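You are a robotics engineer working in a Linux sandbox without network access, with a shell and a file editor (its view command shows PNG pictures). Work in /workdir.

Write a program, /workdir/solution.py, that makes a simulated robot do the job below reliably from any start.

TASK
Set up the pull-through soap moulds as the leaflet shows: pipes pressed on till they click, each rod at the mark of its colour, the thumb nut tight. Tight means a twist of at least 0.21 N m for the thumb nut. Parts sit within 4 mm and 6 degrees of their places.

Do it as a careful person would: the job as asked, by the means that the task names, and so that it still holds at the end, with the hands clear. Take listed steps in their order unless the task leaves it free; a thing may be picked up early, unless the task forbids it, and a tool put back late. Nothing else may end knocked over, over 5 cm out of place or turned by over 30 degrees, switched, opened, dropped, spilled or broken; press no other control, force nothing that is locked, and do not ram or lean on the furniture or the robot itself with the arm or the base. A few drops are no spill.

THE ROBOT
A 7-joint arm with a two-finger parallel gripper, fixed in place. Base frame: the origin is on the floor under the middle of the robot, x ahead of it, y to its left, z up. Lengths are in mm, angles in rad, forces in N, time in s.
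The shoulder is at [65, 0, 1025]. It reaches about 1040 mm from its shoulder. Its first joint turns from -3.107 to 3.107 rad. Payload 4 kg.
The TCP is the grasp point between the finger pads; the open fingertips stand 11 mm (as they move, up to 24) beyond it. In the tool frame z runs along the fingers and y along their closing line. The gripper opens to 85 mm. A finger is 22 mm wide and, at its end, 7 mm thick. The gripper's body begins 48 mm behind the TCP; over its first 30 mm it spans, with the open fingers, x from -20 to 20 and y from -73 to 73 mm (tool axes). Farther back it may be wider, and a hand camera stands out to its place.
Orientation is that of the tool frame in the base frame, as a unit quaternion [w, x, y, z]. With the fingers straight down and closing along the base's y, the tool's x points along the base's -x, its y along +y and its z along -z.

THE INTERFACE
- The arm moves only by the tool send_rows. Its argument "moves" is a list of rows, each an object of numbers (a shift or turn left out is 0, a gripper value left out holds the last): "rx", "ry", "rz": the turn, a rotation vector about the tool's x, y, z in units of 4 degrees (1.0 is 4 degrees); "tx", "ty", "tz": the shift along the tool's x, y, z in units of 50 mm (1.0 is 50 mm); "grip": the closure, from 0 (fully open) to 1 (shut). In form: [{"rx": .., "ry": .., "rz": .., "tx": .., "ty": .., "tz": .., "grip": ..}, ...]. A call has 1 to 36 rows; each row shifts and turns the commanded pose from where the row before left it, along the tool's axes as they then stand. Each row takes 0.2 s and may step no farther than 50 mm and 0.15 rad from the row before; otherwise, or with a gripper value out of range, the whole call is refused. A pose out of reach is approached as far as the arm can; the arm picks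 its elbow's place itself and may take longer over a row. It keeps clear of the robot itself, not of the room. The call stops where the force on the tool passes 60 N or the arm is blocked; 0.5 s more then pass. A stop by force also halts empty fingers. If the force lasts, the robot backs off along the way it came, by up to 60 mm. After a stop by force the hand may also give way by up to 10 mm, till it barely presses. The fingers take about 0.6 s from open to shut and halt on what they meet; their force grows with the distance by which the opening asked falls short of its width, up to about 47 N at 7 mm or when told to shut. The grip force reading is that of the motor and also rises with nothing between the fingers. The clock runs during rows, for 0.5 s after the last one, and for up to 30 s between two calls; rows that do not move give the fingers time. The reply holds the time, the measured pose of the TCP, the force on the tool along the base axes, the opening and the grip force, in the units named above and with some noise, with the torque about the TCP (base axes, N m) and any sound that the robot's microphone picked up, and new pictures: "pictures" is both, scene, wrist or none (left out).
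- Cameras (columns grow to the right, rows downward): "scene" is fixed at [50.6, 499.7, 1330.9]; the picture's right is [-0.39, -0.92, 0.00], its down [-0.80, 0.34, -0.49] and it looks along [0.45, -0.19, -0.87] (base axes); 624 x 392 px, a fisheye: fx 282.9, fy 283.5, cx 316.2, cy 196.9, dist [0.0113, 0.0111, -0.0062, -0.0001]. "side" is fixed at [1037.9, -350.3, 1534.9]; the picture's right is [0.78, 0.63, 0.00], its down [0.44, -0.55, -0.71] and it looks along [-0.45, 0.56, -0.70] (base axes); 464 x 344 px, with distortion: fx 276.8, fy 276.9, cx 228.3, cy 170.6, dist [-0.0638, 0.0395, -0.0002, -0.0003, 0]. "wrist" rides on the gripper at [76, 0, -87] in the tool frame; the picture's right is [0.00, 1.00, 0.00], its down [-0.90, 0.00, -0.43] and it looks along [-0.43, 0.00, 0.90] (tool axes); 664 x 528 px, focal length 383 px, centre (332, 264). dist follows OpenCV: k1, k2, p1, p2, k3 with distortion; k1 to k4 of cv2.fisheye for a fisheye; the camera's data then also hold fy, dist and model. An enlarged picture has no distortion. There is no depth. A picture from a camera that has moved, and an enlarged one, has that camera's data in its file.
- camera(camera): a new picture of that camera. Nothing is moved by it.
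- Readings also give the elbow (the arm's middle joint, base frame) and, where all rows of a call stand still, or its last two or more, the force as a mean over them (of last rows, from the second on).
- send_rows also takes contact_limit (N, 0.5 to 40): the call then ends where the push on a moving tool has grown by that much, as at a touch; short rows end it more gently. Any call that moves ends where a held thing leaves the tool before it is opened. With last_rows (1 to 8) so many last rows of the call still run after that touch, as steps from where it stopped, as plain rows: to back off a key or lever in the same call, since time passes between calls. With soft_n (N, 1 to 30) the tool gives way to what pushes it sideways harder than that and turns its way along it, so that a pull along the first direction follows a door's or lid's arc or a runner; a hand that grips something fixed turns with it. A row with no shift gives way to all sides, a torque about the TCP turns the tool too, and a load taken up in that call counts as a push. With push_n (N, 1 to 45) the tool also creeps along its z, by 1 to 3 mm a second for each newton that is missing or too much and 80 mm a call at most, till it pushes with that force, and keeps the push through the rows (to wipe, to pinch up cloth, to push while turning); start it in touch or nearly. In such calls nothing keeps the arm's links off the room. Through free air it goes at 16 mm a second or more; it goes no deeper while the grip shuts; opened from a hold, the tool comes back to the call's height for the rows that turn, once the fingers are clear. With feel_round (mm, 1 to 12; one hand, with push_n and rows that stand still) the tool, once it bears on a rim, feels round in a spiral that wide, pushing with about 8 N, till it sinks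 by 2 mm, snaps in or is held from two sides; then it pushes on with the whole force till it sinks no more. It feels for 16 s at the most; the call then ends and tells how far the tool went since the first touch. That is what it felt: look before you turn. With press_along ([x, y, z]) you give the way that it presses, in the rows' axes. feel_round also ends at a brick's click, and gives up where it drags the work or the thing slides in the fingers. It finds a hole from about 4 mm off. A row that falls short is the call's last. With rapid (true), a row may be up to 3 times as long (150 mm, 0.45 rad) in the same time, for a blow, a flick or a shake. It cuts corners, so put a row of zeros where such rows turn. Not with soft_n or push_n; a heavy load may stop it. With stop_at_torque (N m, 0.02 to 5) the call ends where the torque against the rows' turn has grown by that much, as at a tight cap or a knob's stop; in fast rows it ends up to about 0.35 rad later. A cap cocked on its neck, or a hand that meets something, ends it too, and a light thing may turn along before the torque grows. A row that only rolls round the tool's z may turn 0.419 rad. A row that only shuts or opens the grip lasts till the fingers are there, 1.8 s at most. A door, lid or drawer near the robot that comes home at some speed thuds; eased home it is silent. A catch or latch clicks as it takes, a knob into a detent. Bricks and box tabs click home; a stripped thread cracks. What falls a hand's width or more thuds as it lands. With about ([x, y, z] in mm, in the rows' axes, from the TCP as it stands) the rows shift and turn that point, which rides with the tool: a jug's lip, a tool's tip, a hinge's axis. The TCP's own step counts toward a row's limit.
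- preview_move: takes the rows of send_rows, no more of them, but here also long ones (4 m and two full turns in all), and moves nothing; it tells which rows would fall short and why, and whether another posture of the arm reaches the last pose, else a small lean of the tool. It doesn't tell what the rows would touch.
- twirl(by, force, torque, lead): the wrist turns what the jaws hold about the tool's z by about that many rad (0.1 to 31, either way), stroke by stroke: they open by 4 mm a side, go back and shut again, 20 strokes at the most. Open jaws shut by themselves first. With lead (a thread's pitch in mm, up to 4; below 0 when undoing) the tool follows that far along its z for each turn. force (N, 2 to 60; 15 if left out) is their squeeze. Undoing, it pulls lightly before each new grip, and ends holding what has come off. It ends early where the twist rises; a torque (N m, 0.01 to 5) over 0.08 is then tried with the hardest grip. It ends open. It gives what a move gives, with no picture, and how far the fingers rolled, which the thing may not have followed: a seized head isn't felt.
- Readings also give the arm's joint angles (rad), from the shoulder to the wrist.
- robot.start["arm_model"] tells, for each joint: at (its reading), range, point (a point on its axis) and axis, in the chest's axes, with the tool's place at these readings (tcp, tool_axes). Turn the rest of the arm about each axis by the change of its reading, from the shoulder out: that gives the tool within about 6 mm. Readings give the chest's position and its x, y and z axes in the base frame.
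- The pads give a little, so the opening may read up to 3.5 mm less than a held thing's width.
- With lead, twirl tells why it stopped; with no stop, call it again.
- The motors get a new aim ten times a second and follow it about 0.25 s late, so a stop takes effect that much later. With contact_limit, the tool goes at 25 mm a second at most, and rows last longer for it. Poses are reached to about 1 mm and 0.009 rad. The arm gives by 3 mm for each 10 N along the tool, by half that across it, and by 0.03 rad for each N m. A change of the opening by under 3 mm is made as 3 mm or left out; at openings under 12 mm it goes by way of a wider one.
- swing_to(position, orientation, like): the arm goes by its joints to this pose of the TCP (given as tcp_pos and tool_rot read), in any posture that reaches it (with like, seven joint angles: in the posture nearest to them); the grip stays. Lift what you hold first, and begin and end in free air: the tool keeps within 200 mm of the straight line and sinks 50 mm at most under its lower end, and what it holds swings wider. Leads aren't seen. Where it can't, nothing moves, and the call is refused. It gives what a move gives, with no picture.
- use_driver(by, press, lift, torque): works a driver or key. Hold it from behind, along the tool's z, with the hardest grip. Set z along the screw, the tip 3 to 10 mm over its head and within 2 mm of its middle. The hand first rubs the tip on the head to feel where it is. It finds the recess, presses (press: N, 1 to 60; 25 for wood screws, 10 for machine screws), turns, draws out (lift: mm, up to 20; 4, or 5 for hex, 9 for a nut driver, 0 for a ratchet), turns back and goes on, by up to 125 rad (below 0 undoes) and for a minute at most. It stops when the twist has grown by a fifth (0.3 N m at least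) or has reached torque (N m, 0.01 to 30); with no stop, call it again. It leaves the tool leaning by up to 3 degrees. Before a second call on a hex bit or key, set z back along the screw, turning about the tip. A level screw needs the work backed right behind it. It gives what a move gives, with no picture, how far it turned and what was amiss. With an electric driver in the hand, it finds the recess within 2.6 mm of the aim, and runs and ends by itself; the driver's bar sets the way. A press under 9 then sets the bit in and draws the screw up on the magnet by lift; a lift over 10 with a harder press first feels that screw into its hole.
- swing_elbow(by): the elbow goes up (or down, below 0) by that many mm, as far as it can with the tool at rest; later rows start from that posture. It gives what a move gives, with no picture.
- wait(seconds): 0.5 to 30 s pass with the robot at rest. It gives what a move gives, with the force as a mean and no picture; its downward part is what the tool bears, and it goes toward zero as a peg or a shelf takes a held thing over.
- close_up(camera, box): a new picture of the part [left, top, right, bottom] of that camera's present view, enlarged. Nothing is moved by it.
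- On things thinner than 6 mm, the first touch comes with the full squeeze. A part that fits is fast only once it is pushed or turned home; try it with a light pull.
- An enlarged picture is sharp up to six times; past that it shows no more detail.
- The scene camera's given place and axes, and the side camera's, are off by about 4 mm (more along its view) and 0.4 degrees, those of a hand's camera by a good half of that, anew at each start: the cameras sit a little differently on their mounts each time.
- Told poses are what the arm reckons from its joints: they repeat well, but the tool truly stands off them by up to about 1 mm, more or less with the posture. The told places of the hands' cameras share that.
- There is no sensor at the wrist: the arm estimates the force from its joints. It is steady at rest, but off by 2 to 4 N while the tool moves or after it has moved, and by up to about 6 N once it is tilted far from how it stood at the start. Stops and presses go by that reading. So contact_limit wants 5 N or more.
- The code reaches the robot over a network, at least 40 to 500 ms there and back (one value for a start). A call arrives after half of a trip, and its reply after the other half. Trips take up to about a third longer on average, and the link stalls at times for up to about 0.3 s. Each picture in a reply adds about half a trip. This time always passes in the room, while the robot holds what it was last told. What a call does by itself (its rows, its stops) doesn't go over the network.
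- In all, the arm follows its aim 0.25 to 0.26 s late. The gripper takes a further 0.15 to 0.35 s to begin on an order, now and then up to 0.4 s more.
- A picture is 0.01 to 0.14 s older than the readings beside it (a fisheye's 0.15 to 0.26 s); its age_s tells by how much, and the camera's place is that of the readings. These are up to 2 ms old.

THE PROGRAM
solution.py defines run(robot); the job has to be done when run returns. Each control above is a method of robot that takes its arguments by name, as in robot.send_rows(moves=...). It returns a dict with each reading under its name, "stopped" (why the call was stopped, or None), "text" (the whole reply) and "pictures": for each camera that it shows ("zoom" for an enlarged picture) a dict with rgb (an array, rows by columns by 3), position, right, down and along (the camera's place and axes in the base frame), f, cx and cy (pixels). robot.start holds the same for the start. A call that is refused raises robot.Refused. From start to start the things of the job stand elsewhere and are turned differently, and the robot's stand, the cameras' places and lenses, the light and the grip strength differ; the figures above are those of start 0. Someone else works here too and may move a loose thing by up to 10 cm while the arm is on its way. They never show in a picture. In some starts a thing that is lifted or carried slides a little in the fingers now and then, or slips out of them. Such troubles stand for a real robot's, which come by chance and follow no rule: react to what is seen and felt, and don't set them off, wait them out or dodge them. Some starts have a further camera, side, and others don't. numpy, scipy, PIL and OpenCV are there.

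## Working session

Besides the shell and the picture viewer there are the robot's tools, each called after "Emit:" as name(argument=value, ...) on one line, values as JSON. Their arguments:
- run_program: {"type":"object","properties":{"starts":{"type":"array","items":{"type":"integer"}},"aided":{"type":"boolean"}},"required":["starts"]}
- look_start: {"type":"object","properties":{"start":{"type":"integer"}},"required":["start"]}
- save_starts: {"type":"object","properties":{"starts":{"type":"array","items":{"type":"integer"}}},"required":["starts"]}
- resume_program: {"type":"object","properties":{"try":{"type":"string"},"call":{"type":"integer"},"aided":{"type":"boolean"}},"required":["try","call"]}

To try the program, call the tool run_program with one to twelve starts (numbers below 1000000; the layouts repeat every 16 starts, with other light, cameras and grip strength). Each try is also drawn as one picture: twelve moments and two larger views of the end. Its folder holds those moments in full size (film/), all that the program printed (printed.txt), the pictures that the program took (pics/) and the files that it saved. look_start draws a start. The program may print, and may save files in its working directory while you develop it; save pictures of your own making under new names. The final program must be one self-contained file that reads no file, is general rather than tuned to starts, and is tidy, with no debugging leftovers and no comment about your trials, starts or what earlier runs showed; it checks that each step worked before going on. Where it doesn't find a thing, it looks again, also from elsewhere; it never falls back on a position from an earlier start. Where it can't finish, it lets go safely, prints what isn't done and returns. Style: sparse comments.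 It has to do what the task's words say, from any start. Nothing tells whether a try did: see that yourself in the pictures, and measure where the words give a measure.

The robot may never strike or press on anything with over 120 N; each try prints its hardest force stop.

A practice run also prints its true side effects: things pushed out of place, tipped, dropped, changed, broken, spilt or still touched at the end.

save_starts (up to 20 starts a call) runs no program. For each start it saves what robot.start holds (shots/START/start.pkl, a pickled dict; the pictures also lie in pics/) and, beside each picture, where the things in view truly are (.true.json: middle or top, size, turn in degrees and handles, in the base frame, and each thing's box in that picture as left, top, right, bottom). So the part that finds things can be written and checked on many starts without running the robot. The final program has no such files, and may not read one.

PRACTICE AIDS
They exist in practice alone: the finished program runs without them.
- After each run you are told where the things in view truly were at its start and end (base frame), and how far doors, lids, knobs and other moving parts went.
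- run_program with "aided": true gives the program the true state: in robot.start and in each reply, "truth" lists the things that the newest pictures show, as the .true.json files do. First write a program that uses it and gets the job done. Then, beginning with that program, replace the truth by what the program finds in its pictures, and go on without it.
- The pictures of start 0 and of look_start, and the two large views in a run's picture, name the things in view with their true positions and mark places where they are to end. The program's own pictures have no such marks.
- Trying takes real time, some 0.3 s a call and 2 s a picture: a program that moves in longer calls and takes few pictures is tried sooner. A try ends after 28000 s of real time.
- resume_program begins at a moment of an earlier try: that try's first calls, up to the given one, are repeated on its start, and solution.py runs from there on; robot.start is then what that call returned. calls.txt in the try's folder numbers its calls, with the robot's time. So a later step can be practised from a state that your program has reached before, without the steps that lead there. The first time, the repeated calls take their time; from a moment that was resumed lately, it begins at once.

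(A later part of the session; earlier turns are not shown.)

View /workdir/v/marks052.png

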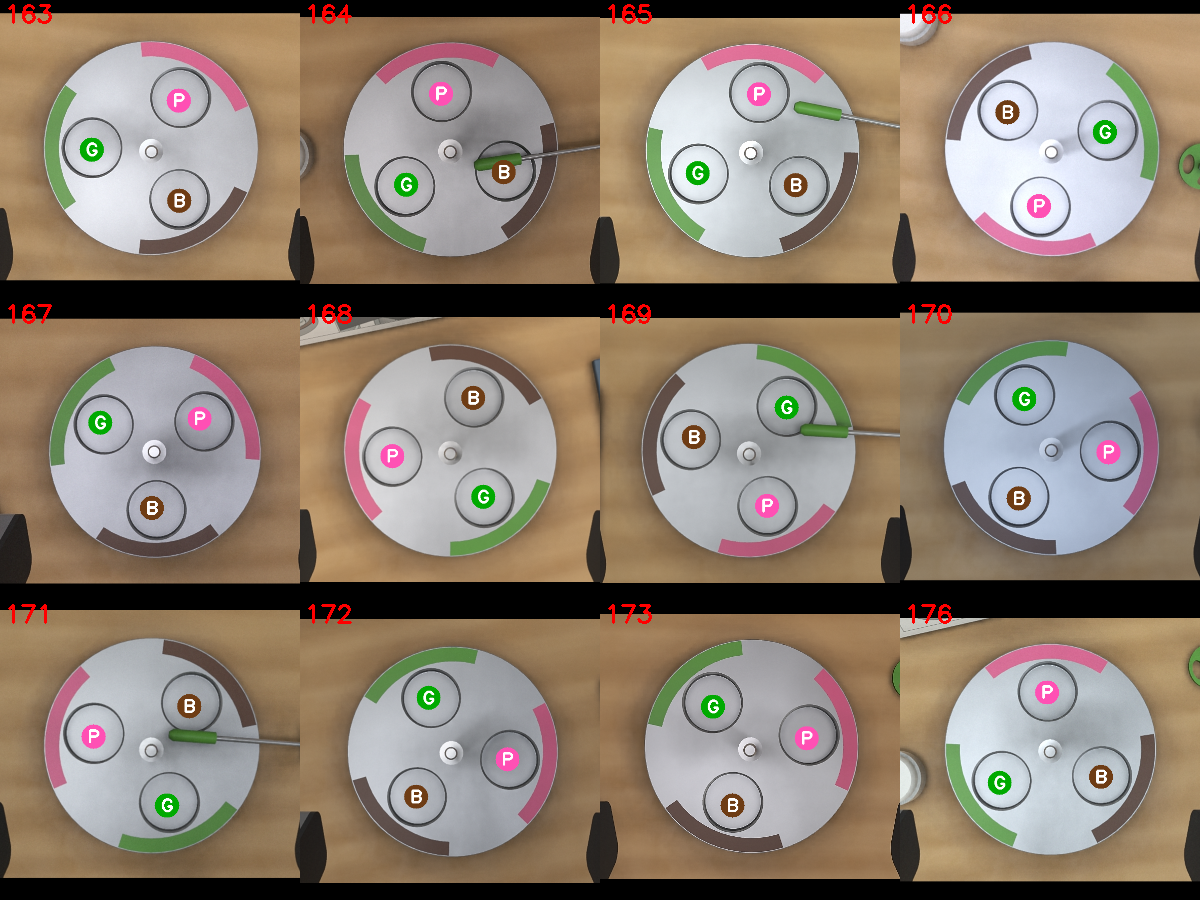

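```bash
cd /workdir; cat src/b_arm.py; head -c 1500 runs/052_start167/calls.txt; cat probe.py; cat sheet.py
```

```text
# ---------------------------------------------------------------- kinematics

SHOULDER = np.array([60.0, 0.0, 1025.0])
UPPER_ARM, FOREARM, HAND = 420.8, 314.3, 309.5
REACH, FARTHEST = 724.0, 1020.0
OVER_ALL, STRIDE, RUNG = 205.0, 160.0, 20.0
WALL_GAP = 26.0
JOINT_ROOM = np.array([2.9, 2.05, 2.9, 2.42, 2.9, 1.93, 2.85])
AHEAD = (0.4, 0.35, 0.0, 1.3, 0.0, 1.4)
SWIVELS = np.array([0, -0.2, 0.2, -0.4, 0.4, -0.6, 0.6, -0.8, 0.8])
OWN_BODY = np.array([cylinder(25, 700, 1500, -60, 170), box(-50, 25, 100, 240, 1475, 1535),
                     box(-120, 160, -130, 220, 600, 745)], float)
OWN_COLUMN = np.array([cylinder(55, 740, 1090, *SHOULDER[:2])], float)


def bearing(point):
    return np.arctan2(point[1] - SHOULDER[1], point[0] - SHOULDER[0])


def forward(q):
    """The tool's pose, and points along the arm from the shoulder to the TCP."""
    upper = shift(*SHOULDER) @ spin("z", q[0]) @ spin("y", q[1]) @ shift(z=UPPER_ARM)
    lower = upper @ spin("z", -q[2]) @ spin("y", q[3]) @ shift(z=FOREARM)
    tool = lower @ spin("z", -q[4]) @ spin("y", q[5]) @ spin("z", np.pi - q[6]) @ shift(z=HAND)
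    joints = [SHOULDER, upper[:3, 3], lower[:3, 3], tool[:3, 3]]
    return tool, np.vstack([np.linspace(a, b, 7) for a, b in zip(joints, joints[1:])])


def pieces(start, end):
    """Postures that cut a swing into pieces which keep near their straight lines, as the robot demands."""
    path = np.array([forward(q)[0][:3, 3] for q in np.linspace(start, end, 9)])
    sag = min(path[0, 2], path[-1, 2]) - path[:, 2].min()
    if sag < 30 and norm(path - np.linspace(path[0], path[-1], 9), axis=1).max() < 170:
        return [end]
    half = (start + end) / 2
    return pieces(start, half) + pieces(half, end)


def nudged(q, way):
    """A posture close by that has the tool shifted that way."""
    tool = forward(q)[0]
    near = [forward(q + nudge)[0] for nudge in 1e-4 * np.eye(7)]
    rates = np.array([np.r_[(t - tool)[:3, 3], HAND * rotvec(t[:3, :3] @ tool[:3, :3].T)] for t in near]) / 1e-4
    return q + np.linalg.lstsq(rates.T, [*way, 0, 0, 0], rcond=0.01)[0]


def detour(first, last, number):
    """Postures to pass: none at first, then with the arm more and more drawn up, then scattered ones too."""
    share = (0, 0.2, 0.45, 1)[number] if number < 4 else number % 3 / 2
    stops = np.array([first, last])
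    for q in stops:
        q[:4] += share * ((bearing(forward(q)[1][14]), 0, 0, 1.3) - q[:4])
    if number > 3 and number % 2 == 0:
        stops = np.array([(*AHEAD, (first[6] + last[6]) / 2)])
    if number > 4:
        stops += np.random.default_rng(number).normal(size=7) * (0.25, 0.25, 0.4, 0.3, 0.4, 0.4, 0)
    return [first, *stops, last] if number else [first, last]


def roll_pitch_roll(m):
    first = np.arctan2(m[1, 2], m[0, 2])
    for a in (first, first - np.copysign(np.pi, first)):
        rest = spin("z", -a)[:3, :3] @ m[:3, :3]
        yield a, np.arctan2(rest[0, 2], rest[2, 2]), np.arctan2(rest[1, 0], rest[1, 1])


def postures(tool):
    """Joint angles that reach the pose, those with the elbow highest first."""
    wrist = tool[:3, 3] - HAND * tool[:3, 2] - SHOULDER
    span = norm(wrist)
    if not 280 < span < REACH:
        return
    elbow = np.arccos((span ** 2 - UPPER_ARM ** 2 - FOREARM ** 2) / (2 * UPPER_ARM * FOREARM))
    pitch = (np.arctan2(norm(wrist[:2]), wrist[2])
             - np.arctan2(FOREARM * np.sin(elbow), UPPER_ARM + FOREARM * np.cos(elbow)))
    upright = spin("z", np.arctan2(wrist[1], wrist[0])) @ spin("y", pitch)
    for swivel in SWIVELS:
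        upper = pose(turn_of(wrist / span * swivel)) @ upright
        a, b, c = min(roll_pitch_roll(upper), key=lambda e: abs(e[2]))
        rest = (upper @ spin("y", elbow))[:3, :3].T @ tool[:3, :3] * (-1, -1, 1)
        for d, e, f in sorted(roll_pitch_roll(rest), key=lambda e: abs(e[0])):
            q = np.array([a, b, -c, elbow, -d, e, -f])
            if (abs(q) < JOINT_ROOM).all() and abs(e) > 0.2 and abs(d) < 2.2:
                yield q


def within_reach(tool):
    """The pose, drawn level towards the robot as far as its reach asks."""
    wrist = tool[:3, 3] - HAND * tool[:3, 2] - SHOULDER
    room = np.sqrt(max((REACH - 4) ** 2 - wrist[2] ** 2, 0))
    return shift(*(-unit(wrist[:2]) * max(norm(wrist[:2]) - room, 0))) @ tool


def hand_pose(at, azimuth, lean, roll=0.0):
    """Fingers down and leaning outward; with no roll the camera is on the outer side."""
    return (shift(*at) @ spin("z", azimuth) @ spin("y", -np.radians(lean))
            @ spin("z", np.radians(roll)) @ spin("x", np.pi))


# ---------------------------------------------------------------- the room

PARTS = [("yoke", "", 1), ("bung", "", 3), *(("rod", c, 1) for c in COLOURS), ("nut", "", 1), ("pipe", "", 3)]


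class Room:
    """What stands on and around the bench; up to the height `unknown` there may be more."""

    def __init__(self):
        self.level = BENCH_GUESS
        self.unknown = 280.0
        self.stand, self.leaflet = (Thing(kind, np.eye(4), lost=True) for kind in ("stand", "leaflet"))
        self.parts = [Thing(kind, np.eye(4), colour, lost=True)
                      for kind, colour, count in PARTS for _ in range(count)]
        self.bare = self.spots = np.zeros((0, 3))
        self.front, self.walls = np.zeros(3), np.zeros((0, 3))  # inward normal and offset
        self.flats = np.zeros((0, 8))

    @property
    def things(self):
        """All whose place is known."""
        return [t for t in (self.stand, self.leaflet, *self.parts) if not (t.lost or t.fitted and self.stand.lost)]

    def others(self, thing):
        return [t for t in self.things if t is not thing]

    def obstacles(self, but=()):
        return np.vstack([np.zeros((0, 3))] + [t.cloud() for t in self.things if t not in but])

    def wall_room(self, points):
        """How far the points keep from the walls, which low down stand a little off the bench."""
        gaps = points[:, :2] @ self.walls[:, :2].T - self.walls[:, 2]
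        return (gaps + WALL_GAP * (points[:, 2:] < self.level + 80)).min(initial=np.inf)

    def inland(self, point):
        return self.front @ (*point[:2], -1)

    def leeway(self, q):
        """The room that the arm has to spare towards the robot's own parts and the walls."""
        spine = forward(q)[1]
        return np.array([distance(OWN_BODY[:2], spine) - 80, distance(OWN_BODY[2:], spine) - 40,
                         distance(OWN_COLUMN, spine[14:]) - 75, self.wall_room(spine[:19]) - 65])

    def postures(self, tool):
        return (q for q in postures(tool) if self.leeway(q).min() > 0)

    def posture(self, tool):
        return next(self.postures(tool), None)

    def clearance(self, tool, opening, cloud, load=None):
        """How far the hand, and a load (kind, pose in the hand), keep from the cloud and the walls."""
        local = apply(inv(tool), cloud)
        local = local[(abs(local - (20, 0, -60)) < (190, 150, 280)).all(1)]
        gap = distance(hand_solids(opening), local[(abs(local - (20, 0, -140)) < (115, 110, 200)).all(1)])
        if load:
            gap = min(gap, distance(SOLIDS[load[0]], apply(inv(load[1]), local)))
        return min(gap, self.wall_room(hand_points(tool, opening, load)))

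    def headroom(self, tool, opening, load=None):
        return hand_points(tool, opening, load)[:, 2].min() - self.level - self.unknown

    def tip_room(self, tool, opening, but):
        """How far the corners of the hand keep from the bench and all that is on it."""
        points = hand_points(tool, opening)
        gaps = [points[:, 2].min() - self.level]
        near = self.flats[norm(self.flats[:, :2] - tool[:2, 3], axis=1) < 130]
        if len(near):
            gaps.append(distance(near, points[points[:, 2] < self.level + 30]))
        return min(gaps + [distance(SOLIDS[t.kind], apply(inv(t.frame), points))
                           for t in self.things if t is not but and norm(t.middle - tool[:3, 3]) < 260])

    def free_places(self, radius, thing):
        """Handy places on bare wood with that much room round them, the best first."""
        def cells(points):
            return tuple((points[:, :2] // 8).astype(int).clip(-200, 199).T + 200)

        def room_within(points, but=np.zeros((0, 3))):
            inside = np.zeros((400, 400), np.uint8)
            inside[cells(points)] = 1
            inside[cells(but)] = 0
            return 8 * cv2.distanceTransform(inside, cv2.DIST_L2, 5)[cells(self.bare)] - 6

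        space, inland = room_within(self.bare, self.obstacles(but=[thing])), room_within(self.spots)
        reach = norm((self.bare - SHOULDER)[:, :2], axis=1)
        merit = (np.minimum(space, radius + 40) + 0.25 * np.minimum(inland, 170)
                 - 0.3 * np.maximum(abs(reach - 470) - 110, 0) - 0.07 * norm(self.bare - thing.middle, axis=1))
        places = []
        for k in np.argsort(-merit):
            if space[k] > radius and len(places) < 9 and all(norm(self.bare[k] - p) > 70 for p in places):
                places.append(self.bare[k])
        return places


# ---------------------------------------------------------------- the arm

class Arm:
    """Moves the robot, and keeps track of its aim and of what it holds."""

    def __init__(self, robot, room):
        self.robot, self.room = robot, room
        self.held, self.in_hand, self.heard = None, None, ""
        self.note(robot.start)
        self.aim = self.tool.copy()

    def note(self, reply):
        w, x, y, z = reply["tool_rot"]
        self.tool = pose(Rotation.from_quat([x, y, z, w]).as_matrix(), reply["tcp_pos"])
        self.joints = np.array(reply["joint angles"])
        self.opening = reply["grip_width"]
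        self.reply = reply
        self.heard += str(reply.get("heard", ""))
        if self.held:
            thing = self.held
            thing.frame = self.tool @ self.in_hand
            if "left the tool" in (reply["stopped"] or "") or self.opening < 1:
                self.aim, self.held, thing.lost = self.tool.copy(), None, True
                raise Slipped(f"the {thing.name} has slipped out of the fingers")
        return reply

    @property
    def load(self):
        return (self.held.kind, self.in_hand) if self.held else None

    def rows(self, moves, **options):
        return self.note(self.robot.send_rows(moves=moves, pictures="none", **options))

    def line(self, goal, step=30.0, **options):
        """Goes straight to the pose; tells whether it got there."""
        start, step = self.aim, min(step, 15) if self.held else step
        way, turn = goal[:3, 3] - start[:3, 3], rotvec(start[:3, :3].T @ goal[:3, :3])
        count = int(np.clip(np.ceil(max(norm(way) / step, norm(turn) / 0.1)), 1, 36))
        keys = ("tx", "ty", "tz", "rx", "ry", "rz")
        moves = []
        for k in range(count):
            along = blend(start, goal, k / count)[:3, :3].T @ way / 50
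            moves.append(dict(zip(keys, (np.r_[along, np.degrees(turn) / 4] / count).tolist())))
        reply = self.rows(moves, **options)
        if "out of reach" in reply["text"]:
            self.aim = self.tool.copy()
            return False
        if reply["stopped"]:
            share = (self.tool[:3, 3] - start[:3, 3]) @ way / (way @ way + 1e-9)
            self.aim = blend(start, goal, share) if norm(way) > 1 else self.tool.copy()
            return False
        self.aim = goal
        return True

    def push(self, force, seconds=2.4, **options):
        reply = self.rows([{}] * int(seconds / 0.2), push_n=force, **options)
        self.aim = self.tool.copy()
        return reply

    def ease(self):
        """Takes a push off the arm, which would else spring forward when the fingers open."""
        self.push(4, 1.6)

    def twirl(self, by, torque):
        """Turns what is between the fingers; tells whether the twist has reached the torque."""
        reply = self.note(self.robot.twirl(by=by, force=15, torque=torque, lead=float(np.copysign(PITCH, by))))
        self.aim = self.tool.copy()
        return "torque asked for" in (reply["stopped"] or "")

    def grip(self, opening):
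        closure = float(np.clip(1 - opening / FULL_OPEN, 0, 1))
        return self.rows([{"grip": closure}])

    def swing(self, goal, q, splits=2):
        """Goes by the joints; in halves where the whole would tip a held thing too far."""
        x, y, z, w = Rotation.from_matrix(goal[:3, :3]).as_quat().tolist()
        try:
            reply = self.robot.swing_to(position=goal[:3, 3].tolist(), orientation=[w, x, y, z],
                                        like=q.tolist())
        except self.robot.Refused:
            half = (self.joints + q) / 2
            return (splits > 0 and self.swing(forward(half)[0], half, splits - 1)
                    and self.swing(goal, q, splits - 1))
        self.note(reply)
        self.aim = self.tool.copy() if reply["stopped"] else goal
        if reply["stopped"]:
            raise Trouble(f"the arm was stopped on its way: {reply['stopped']}")
        return True

    def passable(self, tools, cloud, margin):
        room = self.room
        return all(room.headroom(t, self.opening, self.load) > margin
                   and room.clearance(t, self.opening, cloud, self.load) > margin for t in tools)

    def swing_is_clear(self, start, end, cloud, margin):
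        """An arm that is too near something already may swing if that brings it no nearer."""
        qs = np.linspace(start, end, int(abs(end - start).max() / 0.07) + 3)
        least = np.minimum(self.room.leeway(start), 0)
        return ((abs(end) < JOINT_ROOM).all() and all((self.room.leeway(q) > least).all() for q in qs[2:])
                and self.passable((forward(q)[0] for q in qs), cloud, margin))

    def climbs(self, low, high, cloud):
        """Whether the straight way between the poses is clear."""
        gaps = [self.room.clearance(blend(low, high, s), self.opening, cloud, self.load) for s in np.linspace(0, 1, 12)]
        return min(gaps) > min(3, gaps[0] - 1)

    def summit(self, low, height, cloud, margin):
        """A pose that high over the bench, with room round it and a clear way down to the low one."""
        room = self.room
        top = shift(z=max(height - room.unknown - room.headroom(low, self.opening, self.load), 0)) @ low
        for aside, turn in [(0, 0), *itertools.product((35, 80), np.radians([0, 60, -60, 120, -120, 180]))]:
            high = within_reach(shift(*-aside * heading(bearing(low[:3, 3]) + turn)) @ top)
            if (self.passable([high], cloud, margin + 2) and room.posture(high) is not None
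                    and self.climbs(low, high, cloud)):
                return high

    def routes(self, goal, cloud):
        """Ways to above the pose, low with a load and else over everything: (lift, postures, end)."""
        @functools.cache
        def legs(height, margin):
            lift, above = (self.summit(t, height, cloud, margin) for t in (self.aim, goal))
            if lift is None or above is None:
                return []
            first = min(self.room.postures(lift), key=lambda q: norm(q - self.joints))
            first = first if norm(lift - self.aim) > 1 else self.joints
            return [(lift, first, last, above) for last in itertools.islice(self.room.postures(above), 3)]

        levels = [(height, 18) for height in (OVER_ALL, OVER_ALL + 40, OVER_ALL + 90, 160, 110, 60, 20)]
        if self.held:
            levels = [(height, 30) for height in (55, 95, 135, 175)] + levels
        for number, (height, margin) in itertools.product(range(22), levels):
            for lift, first, last, above in legs(height, margin):
                swings = list(itertools.pairwise(detour(first, last, number)))
                if all(self.swing_is_clear(*ends, cloud, margin) for ends in swings):
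                    yield lift, [first] + [q for ends in swings for q in pieces(*ends)], above

    def gently(self, lift, stops, above, goal, cloud):
        """The route in strides that keep the load low and off the bench's front edge, as far as there is room."""
        room = self.room

        def load_at(q):
            return self.held.at(forward(q)[0] @ self.in_hand).middle

        def extend(rungs, way, length):
            for _ in range(int(length / RUNG)):
                rung = nudged(rungs[-1], RUNG * way)
                if not self.swing_is_clear(rungs[-1], rung, cloud, 21):
                    break
                rungs.append(rung)

        def lowered(high, rungs):
            return shift(z=-RUNG * (len(rungs) - 1)) @ high

        ladders = [[stops[0]]]
        for a, b in itertools.pairwise(stops):
            length = norm(np.diff([load_at(q) for q in np.linspace(a, b, 9)], axis=0), axis=1).sum()
            ladders += [[q] for q in np.linspace(a, b, int(length / STRIDE) + 2)[1:]]
        inland = min(max(room.inland(load_at(stops[k])) for k in (0, -1)) + RUNG, 220)
        for rungs in ladders[1:-1]:
            extend(rungs, np.r_[room.front[:2], 0], inland - room.inland(load_at(rungs[0])))
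        for rungs in ladders:
            extend(rungs, -UP, room.headroom(forward(rungs[-1])[0], self.opening, self.load) - 32)
        for low, high, rungs in ((self.aim, lift, ladders[0]), (goal, above, ladders[-1])):
            while len(rungs) > 1 and not (lowered(high, rungs)[2, 3] > low[2, 3]
                                          and self.climbs(low, lowered(high, rungs), cloud)):
                rungs.pop()
        k = 0
        while k < len(ladders) - 1:
            a, b = ladders[k:k + 2]
            if max(len(a), len(b)) == 1 or self.swing_is_clear(a[-1], b[-1], cloud, 18):
                k += 1
            else:
                min((r for r in (a, b) if len(r) > 1), key=lambda r: load_at(r[-1])[2]).pop()
                k = max(k - 1, 0)
        return lowered(lift, ladders[0]), [rungs[-1] for rungs in ladders], lowered(above, ladders[-1])

    def hover(self, goal):
        """Goes through free air to where the pose lies clear below."""
        cloud = self.room.obstacles(but=[self.held])
        for _ in range(3):
            for route in itertools.islice(self.routes(goal, cloud), 4):
                lift, (_, *stops), above = self.gently(*route, goal, cloud) if self.held else route
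                if norm(lift - self.aim) > 1 and not self.line(lift):
                    break
                if abs(stops - self.joints).max() < 0.15 and self.line(above):
                    return
                poses = [forward(q)[0] for q in stops[:-1]] + [above]
                if all(self.swing(t, q) for t, q in zip(poses, stops)):
                    return
                if norm(lift - self.aim) > 1:
                    break
        raise NoWay("found no way for the arm")

    def go(self, goal, step=30.0):
        if norm(goal - self.aim) > 0.01 and not self.line(goal, step):
            raise NoWay("the arm fell short of its aim")
1 0.3 s camera
2 2.3 s send_rows
3 10.4 s swing_to
4 11.0 s camera
5 13.6 s swing_to
6 14.1 s camera
7 17.0 s swing_to
8 17.4 s camera
9 21.3 s swing_to
10 21.8 s camera
11 24.2 s swing_to
12 24.7 s camera
13 27.3 s swing_to
14 27.8 s camera
15 30.6 s swing_to
16 31.2 s camera
17 51.3 s swing_to
18 51.7 s close_up
19 55.3 s swing_to
20 55.7 s close_up
21 60.5 s swing_to
22 61.0 s close_up
23 63.9 s swing_to
24 64.4 s close_up
25 69.2 s swing_to
26 69.7 s close_up
27 73.2 s swing_to
28 73.7 s close_up
29 105.1 s send_rows
30 111.5 s swing_to
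31 111.9 s camera
32 114.3 s send_rows
33 114.8 s camera
34 117.0 s send_rows
35 118.1 s send_rows
36 121.5 s send_rows
37 123.5 s send_rows
38 125.5 s send_rows
39 127.9 s send_rows
40 129.8 s send_rows
41 131.7 s send_rows
42 132.8 s send_rows
43 133.3 s camera
44 135.7 s send_rows
45 136.2 s camera
46 138.3 s send_rows
47 139.7 s send_rows
48 143.2 s send_rows
49 145.5 s send_rows
50 147.5 s send_rows
51 149.8 s send_rows
52 152.1 s send_rows
53 153.8 s send_rows
54 155.1 s send_rows
55 155.5 s camera
56 157.8 s send_rows
57 158.2 s camera
58 160.5 s send_rows
59 161.7 s send_rows
60 165.1 s send_rows
61 167.4 s send_rows
62 169.6 s send_rows
63 170.1 s close_up
64 173.1 s send_rows
65 175.0 s swing_to
66 177.2 s swing_to
67 179.0 s swing_to
68 179.5 s camera
69 181.6 s send_rows
70 182.0 s camera
71 183.1 s close_up
72 186.0 s send_rows
73 186.5 s close_up
74 188.8 s send_rows
75 191.8 s send_rows
76 199.9 s send_rows
77 201.4 s send_rdef run(robot):
    s = robot.start
    print({k: s[k] for k in s if k not in ("pictures", "arm_model", "text", "chest axes", "chest position", "truth")})
import sys,glob,cv2,numpy as np,os
run,a,b=sys.argv[1],int(sys.argv[2]),int(sys.argv[3]); cols=int(sys.argv[4]) if len(sys.argv)>4 else 6
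fs=[f for f in sorted(glob.glob(f'runs/{run}/pics/*.png')) if a<=int(os.path.basename(f)[:3])<=b]
w=1320//cols; h=w*528//664; T=[]
for f in fs:
    t=cv2.resize(cv2.imread(f),(w,h),interpolation=cv2.INTER_AREA); cv2.putText(t,os.path.basename(f)[:3],(3,18),0,0.6,(0,0,255),2); T.append(t)
while len(T)%cols: T.append(np.zeros_like(T[0]))
cv2.imwrite(sys.argv[5] if len(sys.argv)>5 else 'v/a.png',np.vstack([np.hstack(T[k:k+cols]) for k in range(0,len(T),cols)])); print(len(fs))
```

```bash
cd /workdir; cut -c1-110 runs/052_start167/calls.txt | sed -n 1,200p | awk '{printf "%s | ", $0} NR%3==0{print ""}' | cut -c1-260 | head -80
```

```text
1 0.3 s camera | 2 2.3 s send_rows | 3 10.4 s swing_to | 
4 11.0 s camera | 5 13.6 s swing_to | 6 14.1 s camera | 
7 17.0 s swing_to | 8 17.4 s camera | 9 21.3 s swing_to | 
10 21.8 s camera | 11 24.2 s swing_to | 12 24.7 s camera | 
13 27.3 s swing_to | 14 27.8 s camera | 15 30.6 s swing_to | 
16 31.2 s camera | 17 51.3 s swing_to | 18 51.7 s close_up | 
19 55.3 s swing_to | 20 55.7 s close_up | 21 60.5 s swing_to | 
22 61.0 s close_up | 23 63.9 s swing_to | 24 64.4 s close_up | 
25 69.2 s swing_to | 26 69.7 s close_up | 27 73.2 s swing_to | 
28 73.7 s close_up | 29 105.1 s send_rows | 30 111.5 s swing_to | 
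31 111.9 s camera | 32 114.3 s send_rows | 33 114.8 s camera | 
34 117.0 s send_rows | 35 118.1 s send_rows | 36 121.5 s send_rows | 
37 123.5 s send_rows | 38 125.5 s send_rows | 39 127.9 s send_rows | 
40 129.8 s send_rows | 41 131.7 s send_rows | 42 132.8 s send_rows | 
43 133.3 s camera | 44 135.7 s send_rows | 45 136.2 s camera | 
46 138.3 s send_rows | 47 139.7 s send_rows | 48 143.2 s send_rows | 
49 145.5 s send_rows | 50 147.5 s send_rows | 51 149.8 s send_rows | 
52 152.1 s send_rows | 53 153.8 s send_rows | 54 155.1 s send_rows | 
55 155.5 s camera | 56 157.8 s send_rows | 57 158.2 s camera | 
58 160.5 s send_rows | 59 161.7 s send_rows | 60 165.1 s send_rows | 
61 167.4 s send_rows | 62 169.6 s send_rows | 63 170.1 s close_up | 
64 173.1 s send_rows | 65 175.0 s swing_to | 66 177.2 s swing_to | 
67 179.0 s swing_to | 68 179.5 s camera | 69 181.6 s send_rows | 
70 182.0 s camera | 71 183.1 s close_up | 72 186.0 s send_rows | 
73 186.5 s close_up | 74 188.8 s send_rows | 75 191.8 s send_rows | 
76 199.9 s send_rows | 77 201.4 s send_rows | 78 219.0 s send_rows | 
79 220.5 s send_rows | 80 238.1 s send_rows | 81 239.7 s send_rows | 
82 241.3 s send_rows | 83 243.5 s send_rows | 84 244.7 s send_rows | 
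85 245.2 s camera | 86 247.2 s send_rows | 87 247.7 s camera | 
88 248.8 s close_up | 89 251.3 s send_rows | 90 251.7 s close_up | 
91 254.0 s send_rows | 92 257.3 s send_rows | 93 274.8 s send_rows | 
94 277.4 s send_rows | 95 279.4 s send_rows | 96 281.8 s send_rows | 
97 282.3 s camera | 98 284.8 s send_rows | 99 286.4 s send_rows | 
100 289.9 s swing_to | 101 290.3 s camera | 102 292.6 s send_rows | 
103 293.1 s camera | 104 295.2 s send_rows | 105 296.4 s send_rows | 
106 299.8 s send_rows | 107 301.9 s send_rows | 108 304.0 s send_rows | 
109 306.4 s send_rows | 110 308.5 s send_rows | 111 310.4 s send_rows | 
112 311.6 s send_rows | 113 312.1 s camera | 114 314.3 s send_rows | 
115 314.8 s camera | 116 316.9 s send_rows | 117 318.1 s send_rows | 
118 321.7 s send_rows | 119 323.8 s send_rows | 120 325.6 s send_rows | 
121 328.0 s send_rows | 122 330.2 s send_rows | 123 332.0 s send_rows | 
124 333.7 s swing_to | 125 334.1 s camera | 126 336.5 s send_rows | 
127 336.9 s camera | 128 339.0 s send_rows | 129 340.2 s send_rows | 
130 343.6 s send_rows | 131 345.6 s send_rows | 132 347.8 s send_rows | 
133 350.2 s send_rows | 134 352.4 s send_rows | 135 354.2 s send_rows | 
136 358.1 s swing_to | 137 358.6 s camera | 138 360.9 s send_rows | 
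139 361.4 s camera | 140 363.7 s send_rows | 141 364.9 s send_rows | 
142 368.4 s send_rows | 143 370.5 s send_rows | 144 372.5 s send_rows | 
145 374.9 s send_rows | 146 377.0 s send_rows | 147 378.8 s send_rows | 
148 380.0 s send_rows | 149 380.5 s camera | 150 382.7 s send_rows | 
151 383.2 s camera | 152 385.3 s send_rows | 153 386.6 s send_rows | 
154 390.1 s send_rows | 155 392.2 s send_rows | 156 394.3 s send_rows | 
157 396.7 s send_rows | 158 399.1 s send_rows | 159 401.1 s send_rows | 
160 402.2 s send_rows | 161 402.7 s camera | 162 405.0 s send_rows | 
163 405.5 s camera | 164 407.7 s send_rows | 165 408.9 s send_rows | 
166 412.5 s send_rows | 167 414.7 s send_rows | 168 416.7 s send_rows | 
169 419.1 s send_rows | 170 421.4 s send_rows | 171 423.2 s send_rows | 
172 427.0 s swing_to | 173 427.4 s camera | 174 429.7 s send_rows | 
175 430.2 s camera | 176 432.4 s send_rows | 177 433.6 s send_rows | 
178 437.2 s send_rows | 179 439.4 s send_rows | 180 441.6 s send_rows | 
181 444.1 s send_rows | 182 446.6 s send_rows | 183 449.1 s send_rows | 
184 451.1 s send_rows | 185 451.6 s camera | 186 453.9 s send_rows | 
187 454.3 s camera | 188 456.4 s send_rows | 189 457.8 s send_rows | 
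190 461.2 s send_rows | 191 463.6 s send_rows | 192 465.2 s send_rows | 
193 467.6 s send_rows | 194 469.8 s send_rows | 195 471.6 s send_rows | 
196 475.4 s swing_to | 197 475.9 s camera | 198 478.2 s send_rows | 
199 478.7 s camera | 200 480.7 s send_rows | 
```

```bash
cd /workdir; cp probe.py solution.py; ls runs/052_start167/pics | head -70 | tr '\n' ' '
```

```text
000_scene.json 000_scene.png 000_side.json 000_side.png 000_wrist.json 000_wrist.png 001_wrist.json 001_wrist.png 005_wrist.json 005_wrist.png 007_wrist.json 007_wrist.png 010_wrist.json 010_wrist.png 012_wrist.json 012_wrist.png 015_wrist.json 015_wrist.png 017_wrist.json 017_wrist.png 020_wrist.json 020_wrist.png 023_zoom.json 023_zoom.png 025_zoom.json 025_zoom.png 028_zoom.json 028_zoom.png 030_zoom.json 030_zoom.png 033_zoom.json 033_zoom.png 035_zoom.json 035_zoom.png 040_wrist.json 040_wrist.png 042_wrist.json 042_wrist.png 055_wrist.json 055_wrist.png 057_wrist.json 057_wrist.png 069_wrist.json 069_wrist.png 071_wrist.json 071_wrist.png 079_zoom.json 079_zoom.png 085_wrist.json 085_wrist.png 087_wrist.json 087_wrist.png 088_zoom.json 088_zoom.png 090_zoom.json 090_zoom.png 106_wrist.json 106_wrist.png 108_wrist.json 108_wrist.png 109_zoom.json 109_zoom.png 112_zoom.json 112_zoom.png 120_wrist.json 120_wrist.png 125_wrist.json 125_wrist.png 127_wrist.json 127_wrist.png 
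```

Emit:
resume_program(try="052_start167", call=39)

```text
start 167: the program ran to its end; ended at 128 s after 0 calls; force stops 0; side effects: none; picture: runs/053_start167/film.png
truly, at the start (base frame, mm): column stand middle [548.0, 0.0, 832.0], turned -149.0 degrees; pipe bung middle [350.0, 122.0, 755.0], turned -21.0 degrees; pipe bung middle [568.0, 471.0, 755.0], turned -108.0 degrees; pipe bung middle [430.0, 472.0, 755.0], turned -33.0 degrees; pink pull rod middle [574.0, -352.0, 822.0], turned 27.0 degrees; green pull rod middle [575.0, -235.0, 822.0], turned -82.0 degrees; brown pull rod middle [587.0, -539.0, 755.0], turned -137.0 degrees; three-armed yoke middle [443.0, -314.0, 764.0], turned -82.0 degrees; clear pipe middle [452.0, 214.0, 776.0], turned -156.0 degrees; clear pipe middle [496.0, 325.0, 808.0], turned -90.0 degrees; clear pipe middle [627.0, 371.0, 776.0], turned -105.0 degrees; thumb nut middle [383.0, -444.0, 758.0], turned -3.0 degrees; pull rod board middle [486.0, -323.0, 749.0], turned -82.0 degrees
truly, at the end (base frame, mm): column stand middle [548.0, 0.0, 832.0], turned -149.0 degrees; pipe bung middle [350.0, 122.0, 755.0], turned -21.0 degrees; pipe bung middle [568.0, 470.0, 755.0], turned -108.0 degrees; pipe bung middle [430.0, 472.0, 755.0], turned -33.0 degrees; pink pull rod middle [574.0, -352.0, 822.0], turned 27.0 degrees; green pull rod middle [575.0, -235.0, 822.0], turned -82.0 degrees; brown pull rod middle [587.0, -539.0, 755.0], turned -137.0 degrees; three-armed yoke middle [443.0, -314.0, 764.0], turned -82.0 degrees; clear pipe middle [452.0, 214.0, 776.0], turned -156.0 degrees; clear pipe middle [496.0, 325.0, 808.0], turned -90.0 degrees; clear pipe middle [627.0, 371.0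, 776.0], turned -105.0 degrees; thumb nut middle [383.0, -444.0, 758.0], turned -3.0 degrees; pipe board middle [496.0, 275.0, 744.0], turned -90.0 degrees
{'stopped': None, 't': 127.9, 'tcp_pos': [568.8, 470.6, 855.4], 'tool_rot': [0.0, 0.935, 0.356, 0.002], 'wrist_force': [0.5, -1.7, -1.4], 'wrist_torque': [0.23, 0.04, -0.07], 'grip_width': 69.7, 'grasp_force': 0.1, 'joint angles': [0.742, 1.129, -0.017, 0.569, 0.017, 1.44, -0.023], 'elbow': [344.0, 253.0, 1205.0], "joints allow a turn about the tool's z of": [3.142, -3.142]}
```

Emit:
resume_program(try="052_start167", call=51)

```text
start 167: the program ran to its end; ended at 150 s after 0 calls; force stops 0; side effects: none; picture: runs/054_start167/film.png
truly, at the start (base frame, mm): column stand middle [548.0, 0.0, 832.0], turned -149.0 degrees; pipe bung middle [350.0, 122.0, 755.0], turned -21.0 degrees; pipe bung middle [568.0, 471.0, 755.0], turned -108.0 degrees; pipe bung middle [430.0, 472.0, 755.0], turned -33.0 degrees; pink pull rod middle [574.0, -352.0, 822.0], turned 27.0 degrees; green pull rod middle [575.0, -235.0, 822.0], turned -82.0 degrees; brown pull rod middle [587.0, -539.0, 755.0], turned -137.0 degrees; three-armed yoke middle [443.0, -314.0, 764.0], turned -82.0 degrees; clear pipe middle [452.0, 214.0, 776.0], turned -156.0 degrees; clear pipe middle [496.0, 325.0, 808.0], turned -90.0 degrees; clear pipe middle [627.0, 371.0, 776.0], turned -105.0 degrees; thumb nut middle [383.0, -444.0, 758.0], turned -3.0 degrees; pull rod board middle [486.0, -323.0, 749.0], turned -82.0 degrees
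truly, at the end (base frame, mm): column stand middle [548.0, 0.0, 832.0], turned -149.0 degrees; pipe bung middle [350.0, 122.0, 755.0], turned -21.0 degrees; pipe bung middle [569.0, 470.0, 755.0], turned -108.0 degrees; pipe bung middle [430.0, 472.0, 755.0], turned -33.0 degrees; pink pull rod middle [574.0, -352.0, 822.0], turned 27.0 degrees; green pull rod middle [575.0, -235.0, 822.0], turned -82.0 degrees; brown pull rod middle [587.0, -539.0, 755.0], turned -137.0 degrees; three-armed yoke middle [443.0, -314.0, 764.0], turned -82.0 degrees; clear pipe middle [452.0, 214.0, 776.0], turned -156.0 degrees; clear pipe middle [496.0, 325.0, 808.0], turned -90.0 degrees; clear pipe middle [627.0, 371.0, 776.0], turned -105.0 degrees; thumb nut middle [383.0, -444.0, 758.0], turned -3.0 degrees; pipe board middle [496.0, 275.0, 744.0], turned -90.0 degrees
{'stopped': None, 't': 149.8, 'tcp_pos': [569.0, 469.4, 854.6], 'tool_rot': [0.002, 0.934, 0.357, -0.002], 'wrist_force': [1.1, -1.1, -0.7], 'wrist_torque': [0.2, 0.19, -0.05], 'grip_width': 69.7, 'grasp_force': 0.1, 'joint angles': [0.738, 1.138, -0.021, 0.553, 0.021, 1.456, -0.021], 'elbow': [346.0, 253.0, 1202.0], "joints allow a turn about the tool's z of": [3.142, -3.142]}
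```

Emit:
resume_program(try="052_start167", call=62)

```text
start 167: the program ran to its end; ended at 170 s after 0 calls; force stops 0; side effects: column bung1 is still touched; picture: runs/055_start167/film.png
truly, at the start (base frame, mm): column stand middle [548.0, 0.0, 832.0], turned -149.0 degrees; pipe bung middle [350.0, 122.0, 755.0], turned -21.0 degrees; pipe bung middle [568.0, 471.0, 755.0], turned -108.0 degrees; pipe bung middle [430.0, 472.0, 755.0], turned -33.0 degrees; pink pull rod middle [574.0, -352.0, 822.0], turned 27.0 degrees; green pull rod middle [575.0, -235.0, 822.0], turned -82.0 degrees; brown pull rod middle [587.0, -539.0, 755.0], turned -137.0 degrees; three-armed yoke middle [443.0, -314.0, 764.0], turned -82.0 degrees; clear pipe middle [452.0, 214.0, 776.0], turned -156.0 degrees; clear pipe middle [496.0, 325.0, 808.0], turned -90.0 degrees; clear pipe middle [627.0, 371.0, 776.0], turned -105.0 degrees; thumb nut middle [383.0, -444.0, 758.0], turned -3.0 degrees; pull rod board middle [486.0, -323.0, 749.0], turned -82.0 degrees
truly, at the end (base frame, mm): column stand middle [548.0, 0.0, 832.0], turned -149.0 degrees; pipe bung middle [350.0, 122.0, 755.0], turned -21.0 degrees; pipe bung middle [570.0, 469.0, 785.0], turned -108.0 degrees; pipe bung middle [430.0, 472.0, 755.0], turned -33.0 degrees; pink pull rod middle [574.0, -352.0, 822.0], turned 27.0 degrees; green pull rod middle [575.0, -235.0, 822.0], turned -82.0 degrees; brown pull rod middle [587.0, -539.0, 755.0], turned -137.0 degrees; three-armed yoke middle [443.0, -314.0, 764.0], turned -82.0 degrees; clear pipe middle [452.0, 214.0, 776.0], turned -156.0 degrees; clear pipe middle [496.0, 325.0, 808.0], turned -90.0 degrees; clear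 pipe middle [627.0, 371.0, 776.0], turned -105.0 degrees; thumb nut middle [383.0, -444.0, 758.0], turned -3.0 degrees; pipe board middle [496.0, 275.0, 744.0], turned -90.0 degrees
{'stopped': None, 't': 169.6, 'tcp_pos': [570.6, 469.1, 805.6], 'tool_rot': [-0.001, 0.925, 0.379, 0.002], 'wrist_force': [1.1, -1.0, -1.3], 'wrist_torque': [0.25, 0.23, -0.07], 'grip_width': 55.2, 'grasp_force': 56.5, 'joint angles': [0.731, 1.169, -0.033, 0.642, 0.031, 1.328, 0.026], 'elbow': [352.0, 255.0, 1190.0], "joints allow a turn about the tool's z of": [3.316, -3.142]}
```

```bash
cd /workdir; cp sol_052.py solution.py
```

```text
(no output)
```

```bash
cd /workdir; cmp solution.py sol_052.py && echo same; grep -n "WIDTHS\|PLAY\b" src/a_shapes.py src/e_plan.py | head -20; grep -n "def width_in" -A12 src/*.py; grep -n "^HOLDS" -B2 -A16 src/*.py
```

```text
same
src/a_shapes.py:175:WIDTHS = {"bung": 56.0, "pipe": 56.0, "rod": 12.0, "yoke": 24.0, "nut": 33.0}
src/e_plan.py:5:PLAY = 13.0
src/e_plan.py:41:    return STEM if kind == "rod" and height < 100 else WIDTHS[kind]
src/e_plan.py:95:            if min(room.tip_room(tool, w, thing) for w in (width, width + PLAY)) < spare - 0.8:
src/e_plan.py:97:            gap = min(room.clearance(t, width + PLAY, cloud) for t in path)
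src/e_plan.py:98:            if gap > spare + 1.5 and room.clearance(tool, width + PLAY, cloud) > spare - 0.5:
src/e_plan.py:44:def width_in(kind, in_hand):
src/e_plan.py-45-    return width_at(kind, apply(inv(in_hand), UP * 18)[2])
src/e_plan.py-46-
src/e_plan.py-47-
src/e_plan.py-48-def pitch_of(in_hand):
src/e_plan.py-49-    return 180 - tilt(in_hand)
src/e_plan.py-50-
src/e_plan.py-51-
src/e_plan.py-52-def likenesses(kind, frame):
src/e_plan.py-53-    """Frames in which the part looks the same."""
src/e_plan.py-54-    if kind == "yoke":
src/e_plan.py-55-        return [frame @ spin("z", a) for a in THIRDS]
src/e_plan.py-56-    return [squared(frame) @ spin("z", a) for a in np.radians(np.arange(0, 360, 10))]
src/e_plan.py-10-
src/e_plan.py-11-# Holds, the best first: pitch of the fingers against the axis, height on the axis, depth of the tips past that.
src/e_plan.py:12:HOLDS = {
src/e_plan.py-13-    "bung": [(p, 14.5, 4) for p in (0, 12, 24)] + [(p, 10, d) for p in (45, 60, 90, 135, 120) for d in (6, 0)]
src/e_plan.py-14-            + [(p, 10, 2) for p in (180, 160)],
src/e_plan.py-15-    "pipe": [(p, 104, 12) for p in (0, 8, 16)] + [(p, 94, 12) for p in (45, 35, 55, 70, 90, 110, 125)]
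src/e_plan.py-16-            + [(p, z, d) for d in (12, 7, 4) for p in (90, 75, 105) for z in (60, 88, 108)],
src/e_plan.py-17-    "rod": [(p, 128, 14) for p in (0, 10, 20, 30)] + [(p, 118, d) for p in (52, 45, 62) for d in (10, 5)]
src/e_plan.py-18-           + [(p, z, d) for p in (52, 62, 97, 75, 115, 130) for z, d in ((72, 4), (50, 6), (35, 4))],
src/e_plan.py-19-    "yoke": [(p, 6, 4) for p in (0, 8, 20, 35)],
src/e_plan.py-20-    "nut": [(p, 14, d) for p in (0, 15, 30, 45, 60, 90, 120, 135) for d in (6, 3, 0)]
src/e_plan.py-21-           + [(150, z, 0) for z in (13, 12, 11)] + [(p, 12, 3) for p in (180, 160)],
src/e_plan.py-22-}
src/e_plan.py-23-RAISING_HOLDS = {"bung": (45, 10, 6), "pipe": (45, 94, 12), "rod": (52, 72, 4), "yoke": (35, 6, 4), "nut": (45, 14, 3)}
src/e_plan.py-24-FITTING_PITCH = {"bung": 7, "pipe": 10, "rod": 35, "yoke": 10, "nut": 7}
src/e_plan.py-25-RAISING_PITCH = 66
src/e_plan.py-26-
src/e_plan.py-27-# Where a part ends on the stand: off the middle, up, and how far above that it first meets something.
src/e_plan.py-28-SEATS = {"bung": (SOCKET_RING, SOCKET_FLOOR, 6), "pipe": (SOCKET_RING, 36, 12), "rod": (SOCKET_RING, 48, 108),
```

```bash
cd /workdir; cp probe.py solution.py
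```

```text
(no output)
```

Emit:
resume_program(try="052_start167", call=37)

```text
start 167: the program ran to its end; ended at 124 s after 0 calls; force stops 0; side effects: column bung1 is still touched; picture: runs/056_start167/film.png
truly, at the start (base frame, mm): column stand middle [548.0, 0.0, 832.0], turned -149.0 degrees; pipe bung middle [350.0, 122.0, 755.0], turned -21.0 degrees; pipe bung middle [568.0, 471.0, 755.0], turned -108.0 degrees; pipe bung middle [430.0, 472.0, 755.0], turned -33.0 degrees; pink pull rod middle [574.0, -352.0, 822.0], turned 27.0 degrees; green pull rod middle [575.0, -235.0, 822.0], turned -82.0 degrees; brown pull rod middle [587.0, -539.0, 755.0], turned -137.0 degrees; three-armed yoke middle [443.0, -314.0, 764.0], turned -82.0 degrees; clear pipe middle [452.0, 214.0, 776.0], turned -156.0 degrees; clear pipe middle [496.0, 325.0, 808.0], turned -90.0 degrees; clear pipe middle [627.0, 371.0, 776.0], turned -105.0 degrees; thumb nut middle [383.0, -444.0, 758.0], turned -3.0 degrees; pull rod board middle [486.0, -323.0, 749.0], turned -82.0 degrees
truly, at the end (base frame, mm): column stand middle [548.0, 0.0, 832.0], turned -149.0 degrees; pipe bung middle [350.0, 122.0, 755.0], turned -21.0 degrees; pipe bung middle [568.0, 470.0, 755.0], turned -108.0 degrees; pipe bung middle [430.0, 472.0, 755.0], turned -33.0 degrees; pink pull rod middle [574.0, -352.0, 822.0], turned 27.0 degrees; green pull rod middle [575.0, -235.0, 822.0], turned -82.0 degrees; brown pull rod middle [587.0, -539.0, 755.0], turned -137.0 degrees; three-armed yoke middle [443.0, -314.0, 764.0], turned -82.0 degrees; clear pipe middle [452.0, 214.0, 776.0], turned -156.0 degrees; clear pipe middle [496.0, 325.0, 808.0],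 turned -90.0 degrees; clear pipe middle [627.0, 371.0, 776.0], turned -105.0 degrees; thumb nut middle [383.0, -444.0, 758.0], turned -3.0 degrees; pipe board middle [496.0, 275.0, 744.0], turned -90.0 degrees
{'stopped': None, 't': 123.5, 'tcp_pos': [569.1, 471.1, 778.5], 'tool_rot': [-0.001, 0.935, 0.356, 0.002], 'wrist_force': [2.0, -2.0, 5.4], 'mean force': [1.24, -1.59, 4.09], 'wrist_torque': [0.38, 0.33, -0.04], 'grip_width': 49.2, 'grasp_force': 56.4, 'joint angles': [0.74, 1.196, -0.016, 0.67, 0.016, 1.272, -0.023], 'elbow': [353.0, 259.8, 1178.9], "joints allow a turn about the tool's z of": [3.316, -3.316]}
```

Emit:
resume_program(try="052_start167", call=107)

```text
start 167: the program ran to its end; ended at 302 s after 0 calls; force stops 1, the hardest at 60 N; side effects: column bung2 is still touched; picture: runs/057_start167/film.png
truly, at the start (base frame, mm): column stand middle [548.0, 0.0, 832.0], turned -149.0 degrees; pipe bung middle [350.0, 122.0, 755.0], turned -21.0 degrees; pipe bung middle [568.0, 471.0, 755.0], turned -108.0 degrees; pipe bung middle [430.0, 472.0, 755.0], turned -33.0 degrees; pink pull rod middle [574.0, -352.0, 822.0], turned 27.0 degrees; green pull rod middle [575.0, -235.0, 822.0], turned -82.0 degrees; brown pull rod middle [587.0, -539.0, 755.0], turned -137.0 degrees; three-armed yoke middle [443.0, -314.0, 764.0], turned -82.0 degrees; clear pipe middle [452.0, 214.0, 776.0], turned -156.0 degrees; clear pipe middle [496.0, 325.0, 808.0], turned -90.0 degrees; clear pipe middle [627.0, 371.0, 776.0], turned -105.0 degrees; thumb nut middle [383.0, -444.0, 758.0], turned -3.0 degrees; pull rod board middle [486.0, -323.0, 749.0], turned -82.0 degrees
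truly, at the end (base frame, mm): column stand middle [548.0, 0.0, 832.0], turned -149.0 degrees; pipe bung middle [350.0, 122.0, 755.0], turned -21.0 degrees; pipe bung middle [576.0, 50.0, 773.0], turned -132.0 degrees; pipe bung middle [431.0, 471.0, 755.0], turned -33.0 degrees; pink pull rod middle [574.0, -352.0, 822.0], turned 27.0 degrees; green pull rod middle [575.0, -235.0, 822.0], turned -82.0 degrees; brown pull rod middle [587.0, -539.0, 755.0], turned -137.0 degrees; three-armed yoke middle [443.0, -314.0, 764.0], turned -82.0 degrees; clear pipe middle [452.0, 214.0, 776.0], turned -156.0 degrees; clear pipe middle [496.0, 325.0, 808.0], turned -90.0 degrees; clear pipe middle [627.0, 371.0, 776.0], turned -105.0 degrees; thumb nut middle [383.0, -444.0, 758.0], turned -3.0 degrees; pipe board middle [496.0, 275.0, 744.0], turned -90.0 degrees
{'stopped': None, 't': 301.9, 'tcp_pos': [432.2, 472.3, 778.5], 'tool_rot': [0.0, 0.903, 0.43, 0.003], 'wrist_force': [0.8, -2.7, 4.6], 'mean force': [0.91, -2.24, 3.7], 'wrist_torque': [0.59, 0.08, -0.02], 'grip_width': 49.2, 'grasp_force': 56.5, 'joint angles': [0.897, 0.951, -0.01, 1.232, 0.012, 0.953, -0.021], 'elbow': [278.0, 263.8, 1268.9], "joints allow a turn about the tool's z of": [3.665, -3.665], 'stops so far': '1, the hardest at 60 N'}
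```

```bash
cd /workdir; cp sol_052.py solution.py
```

```text
(no output)
```

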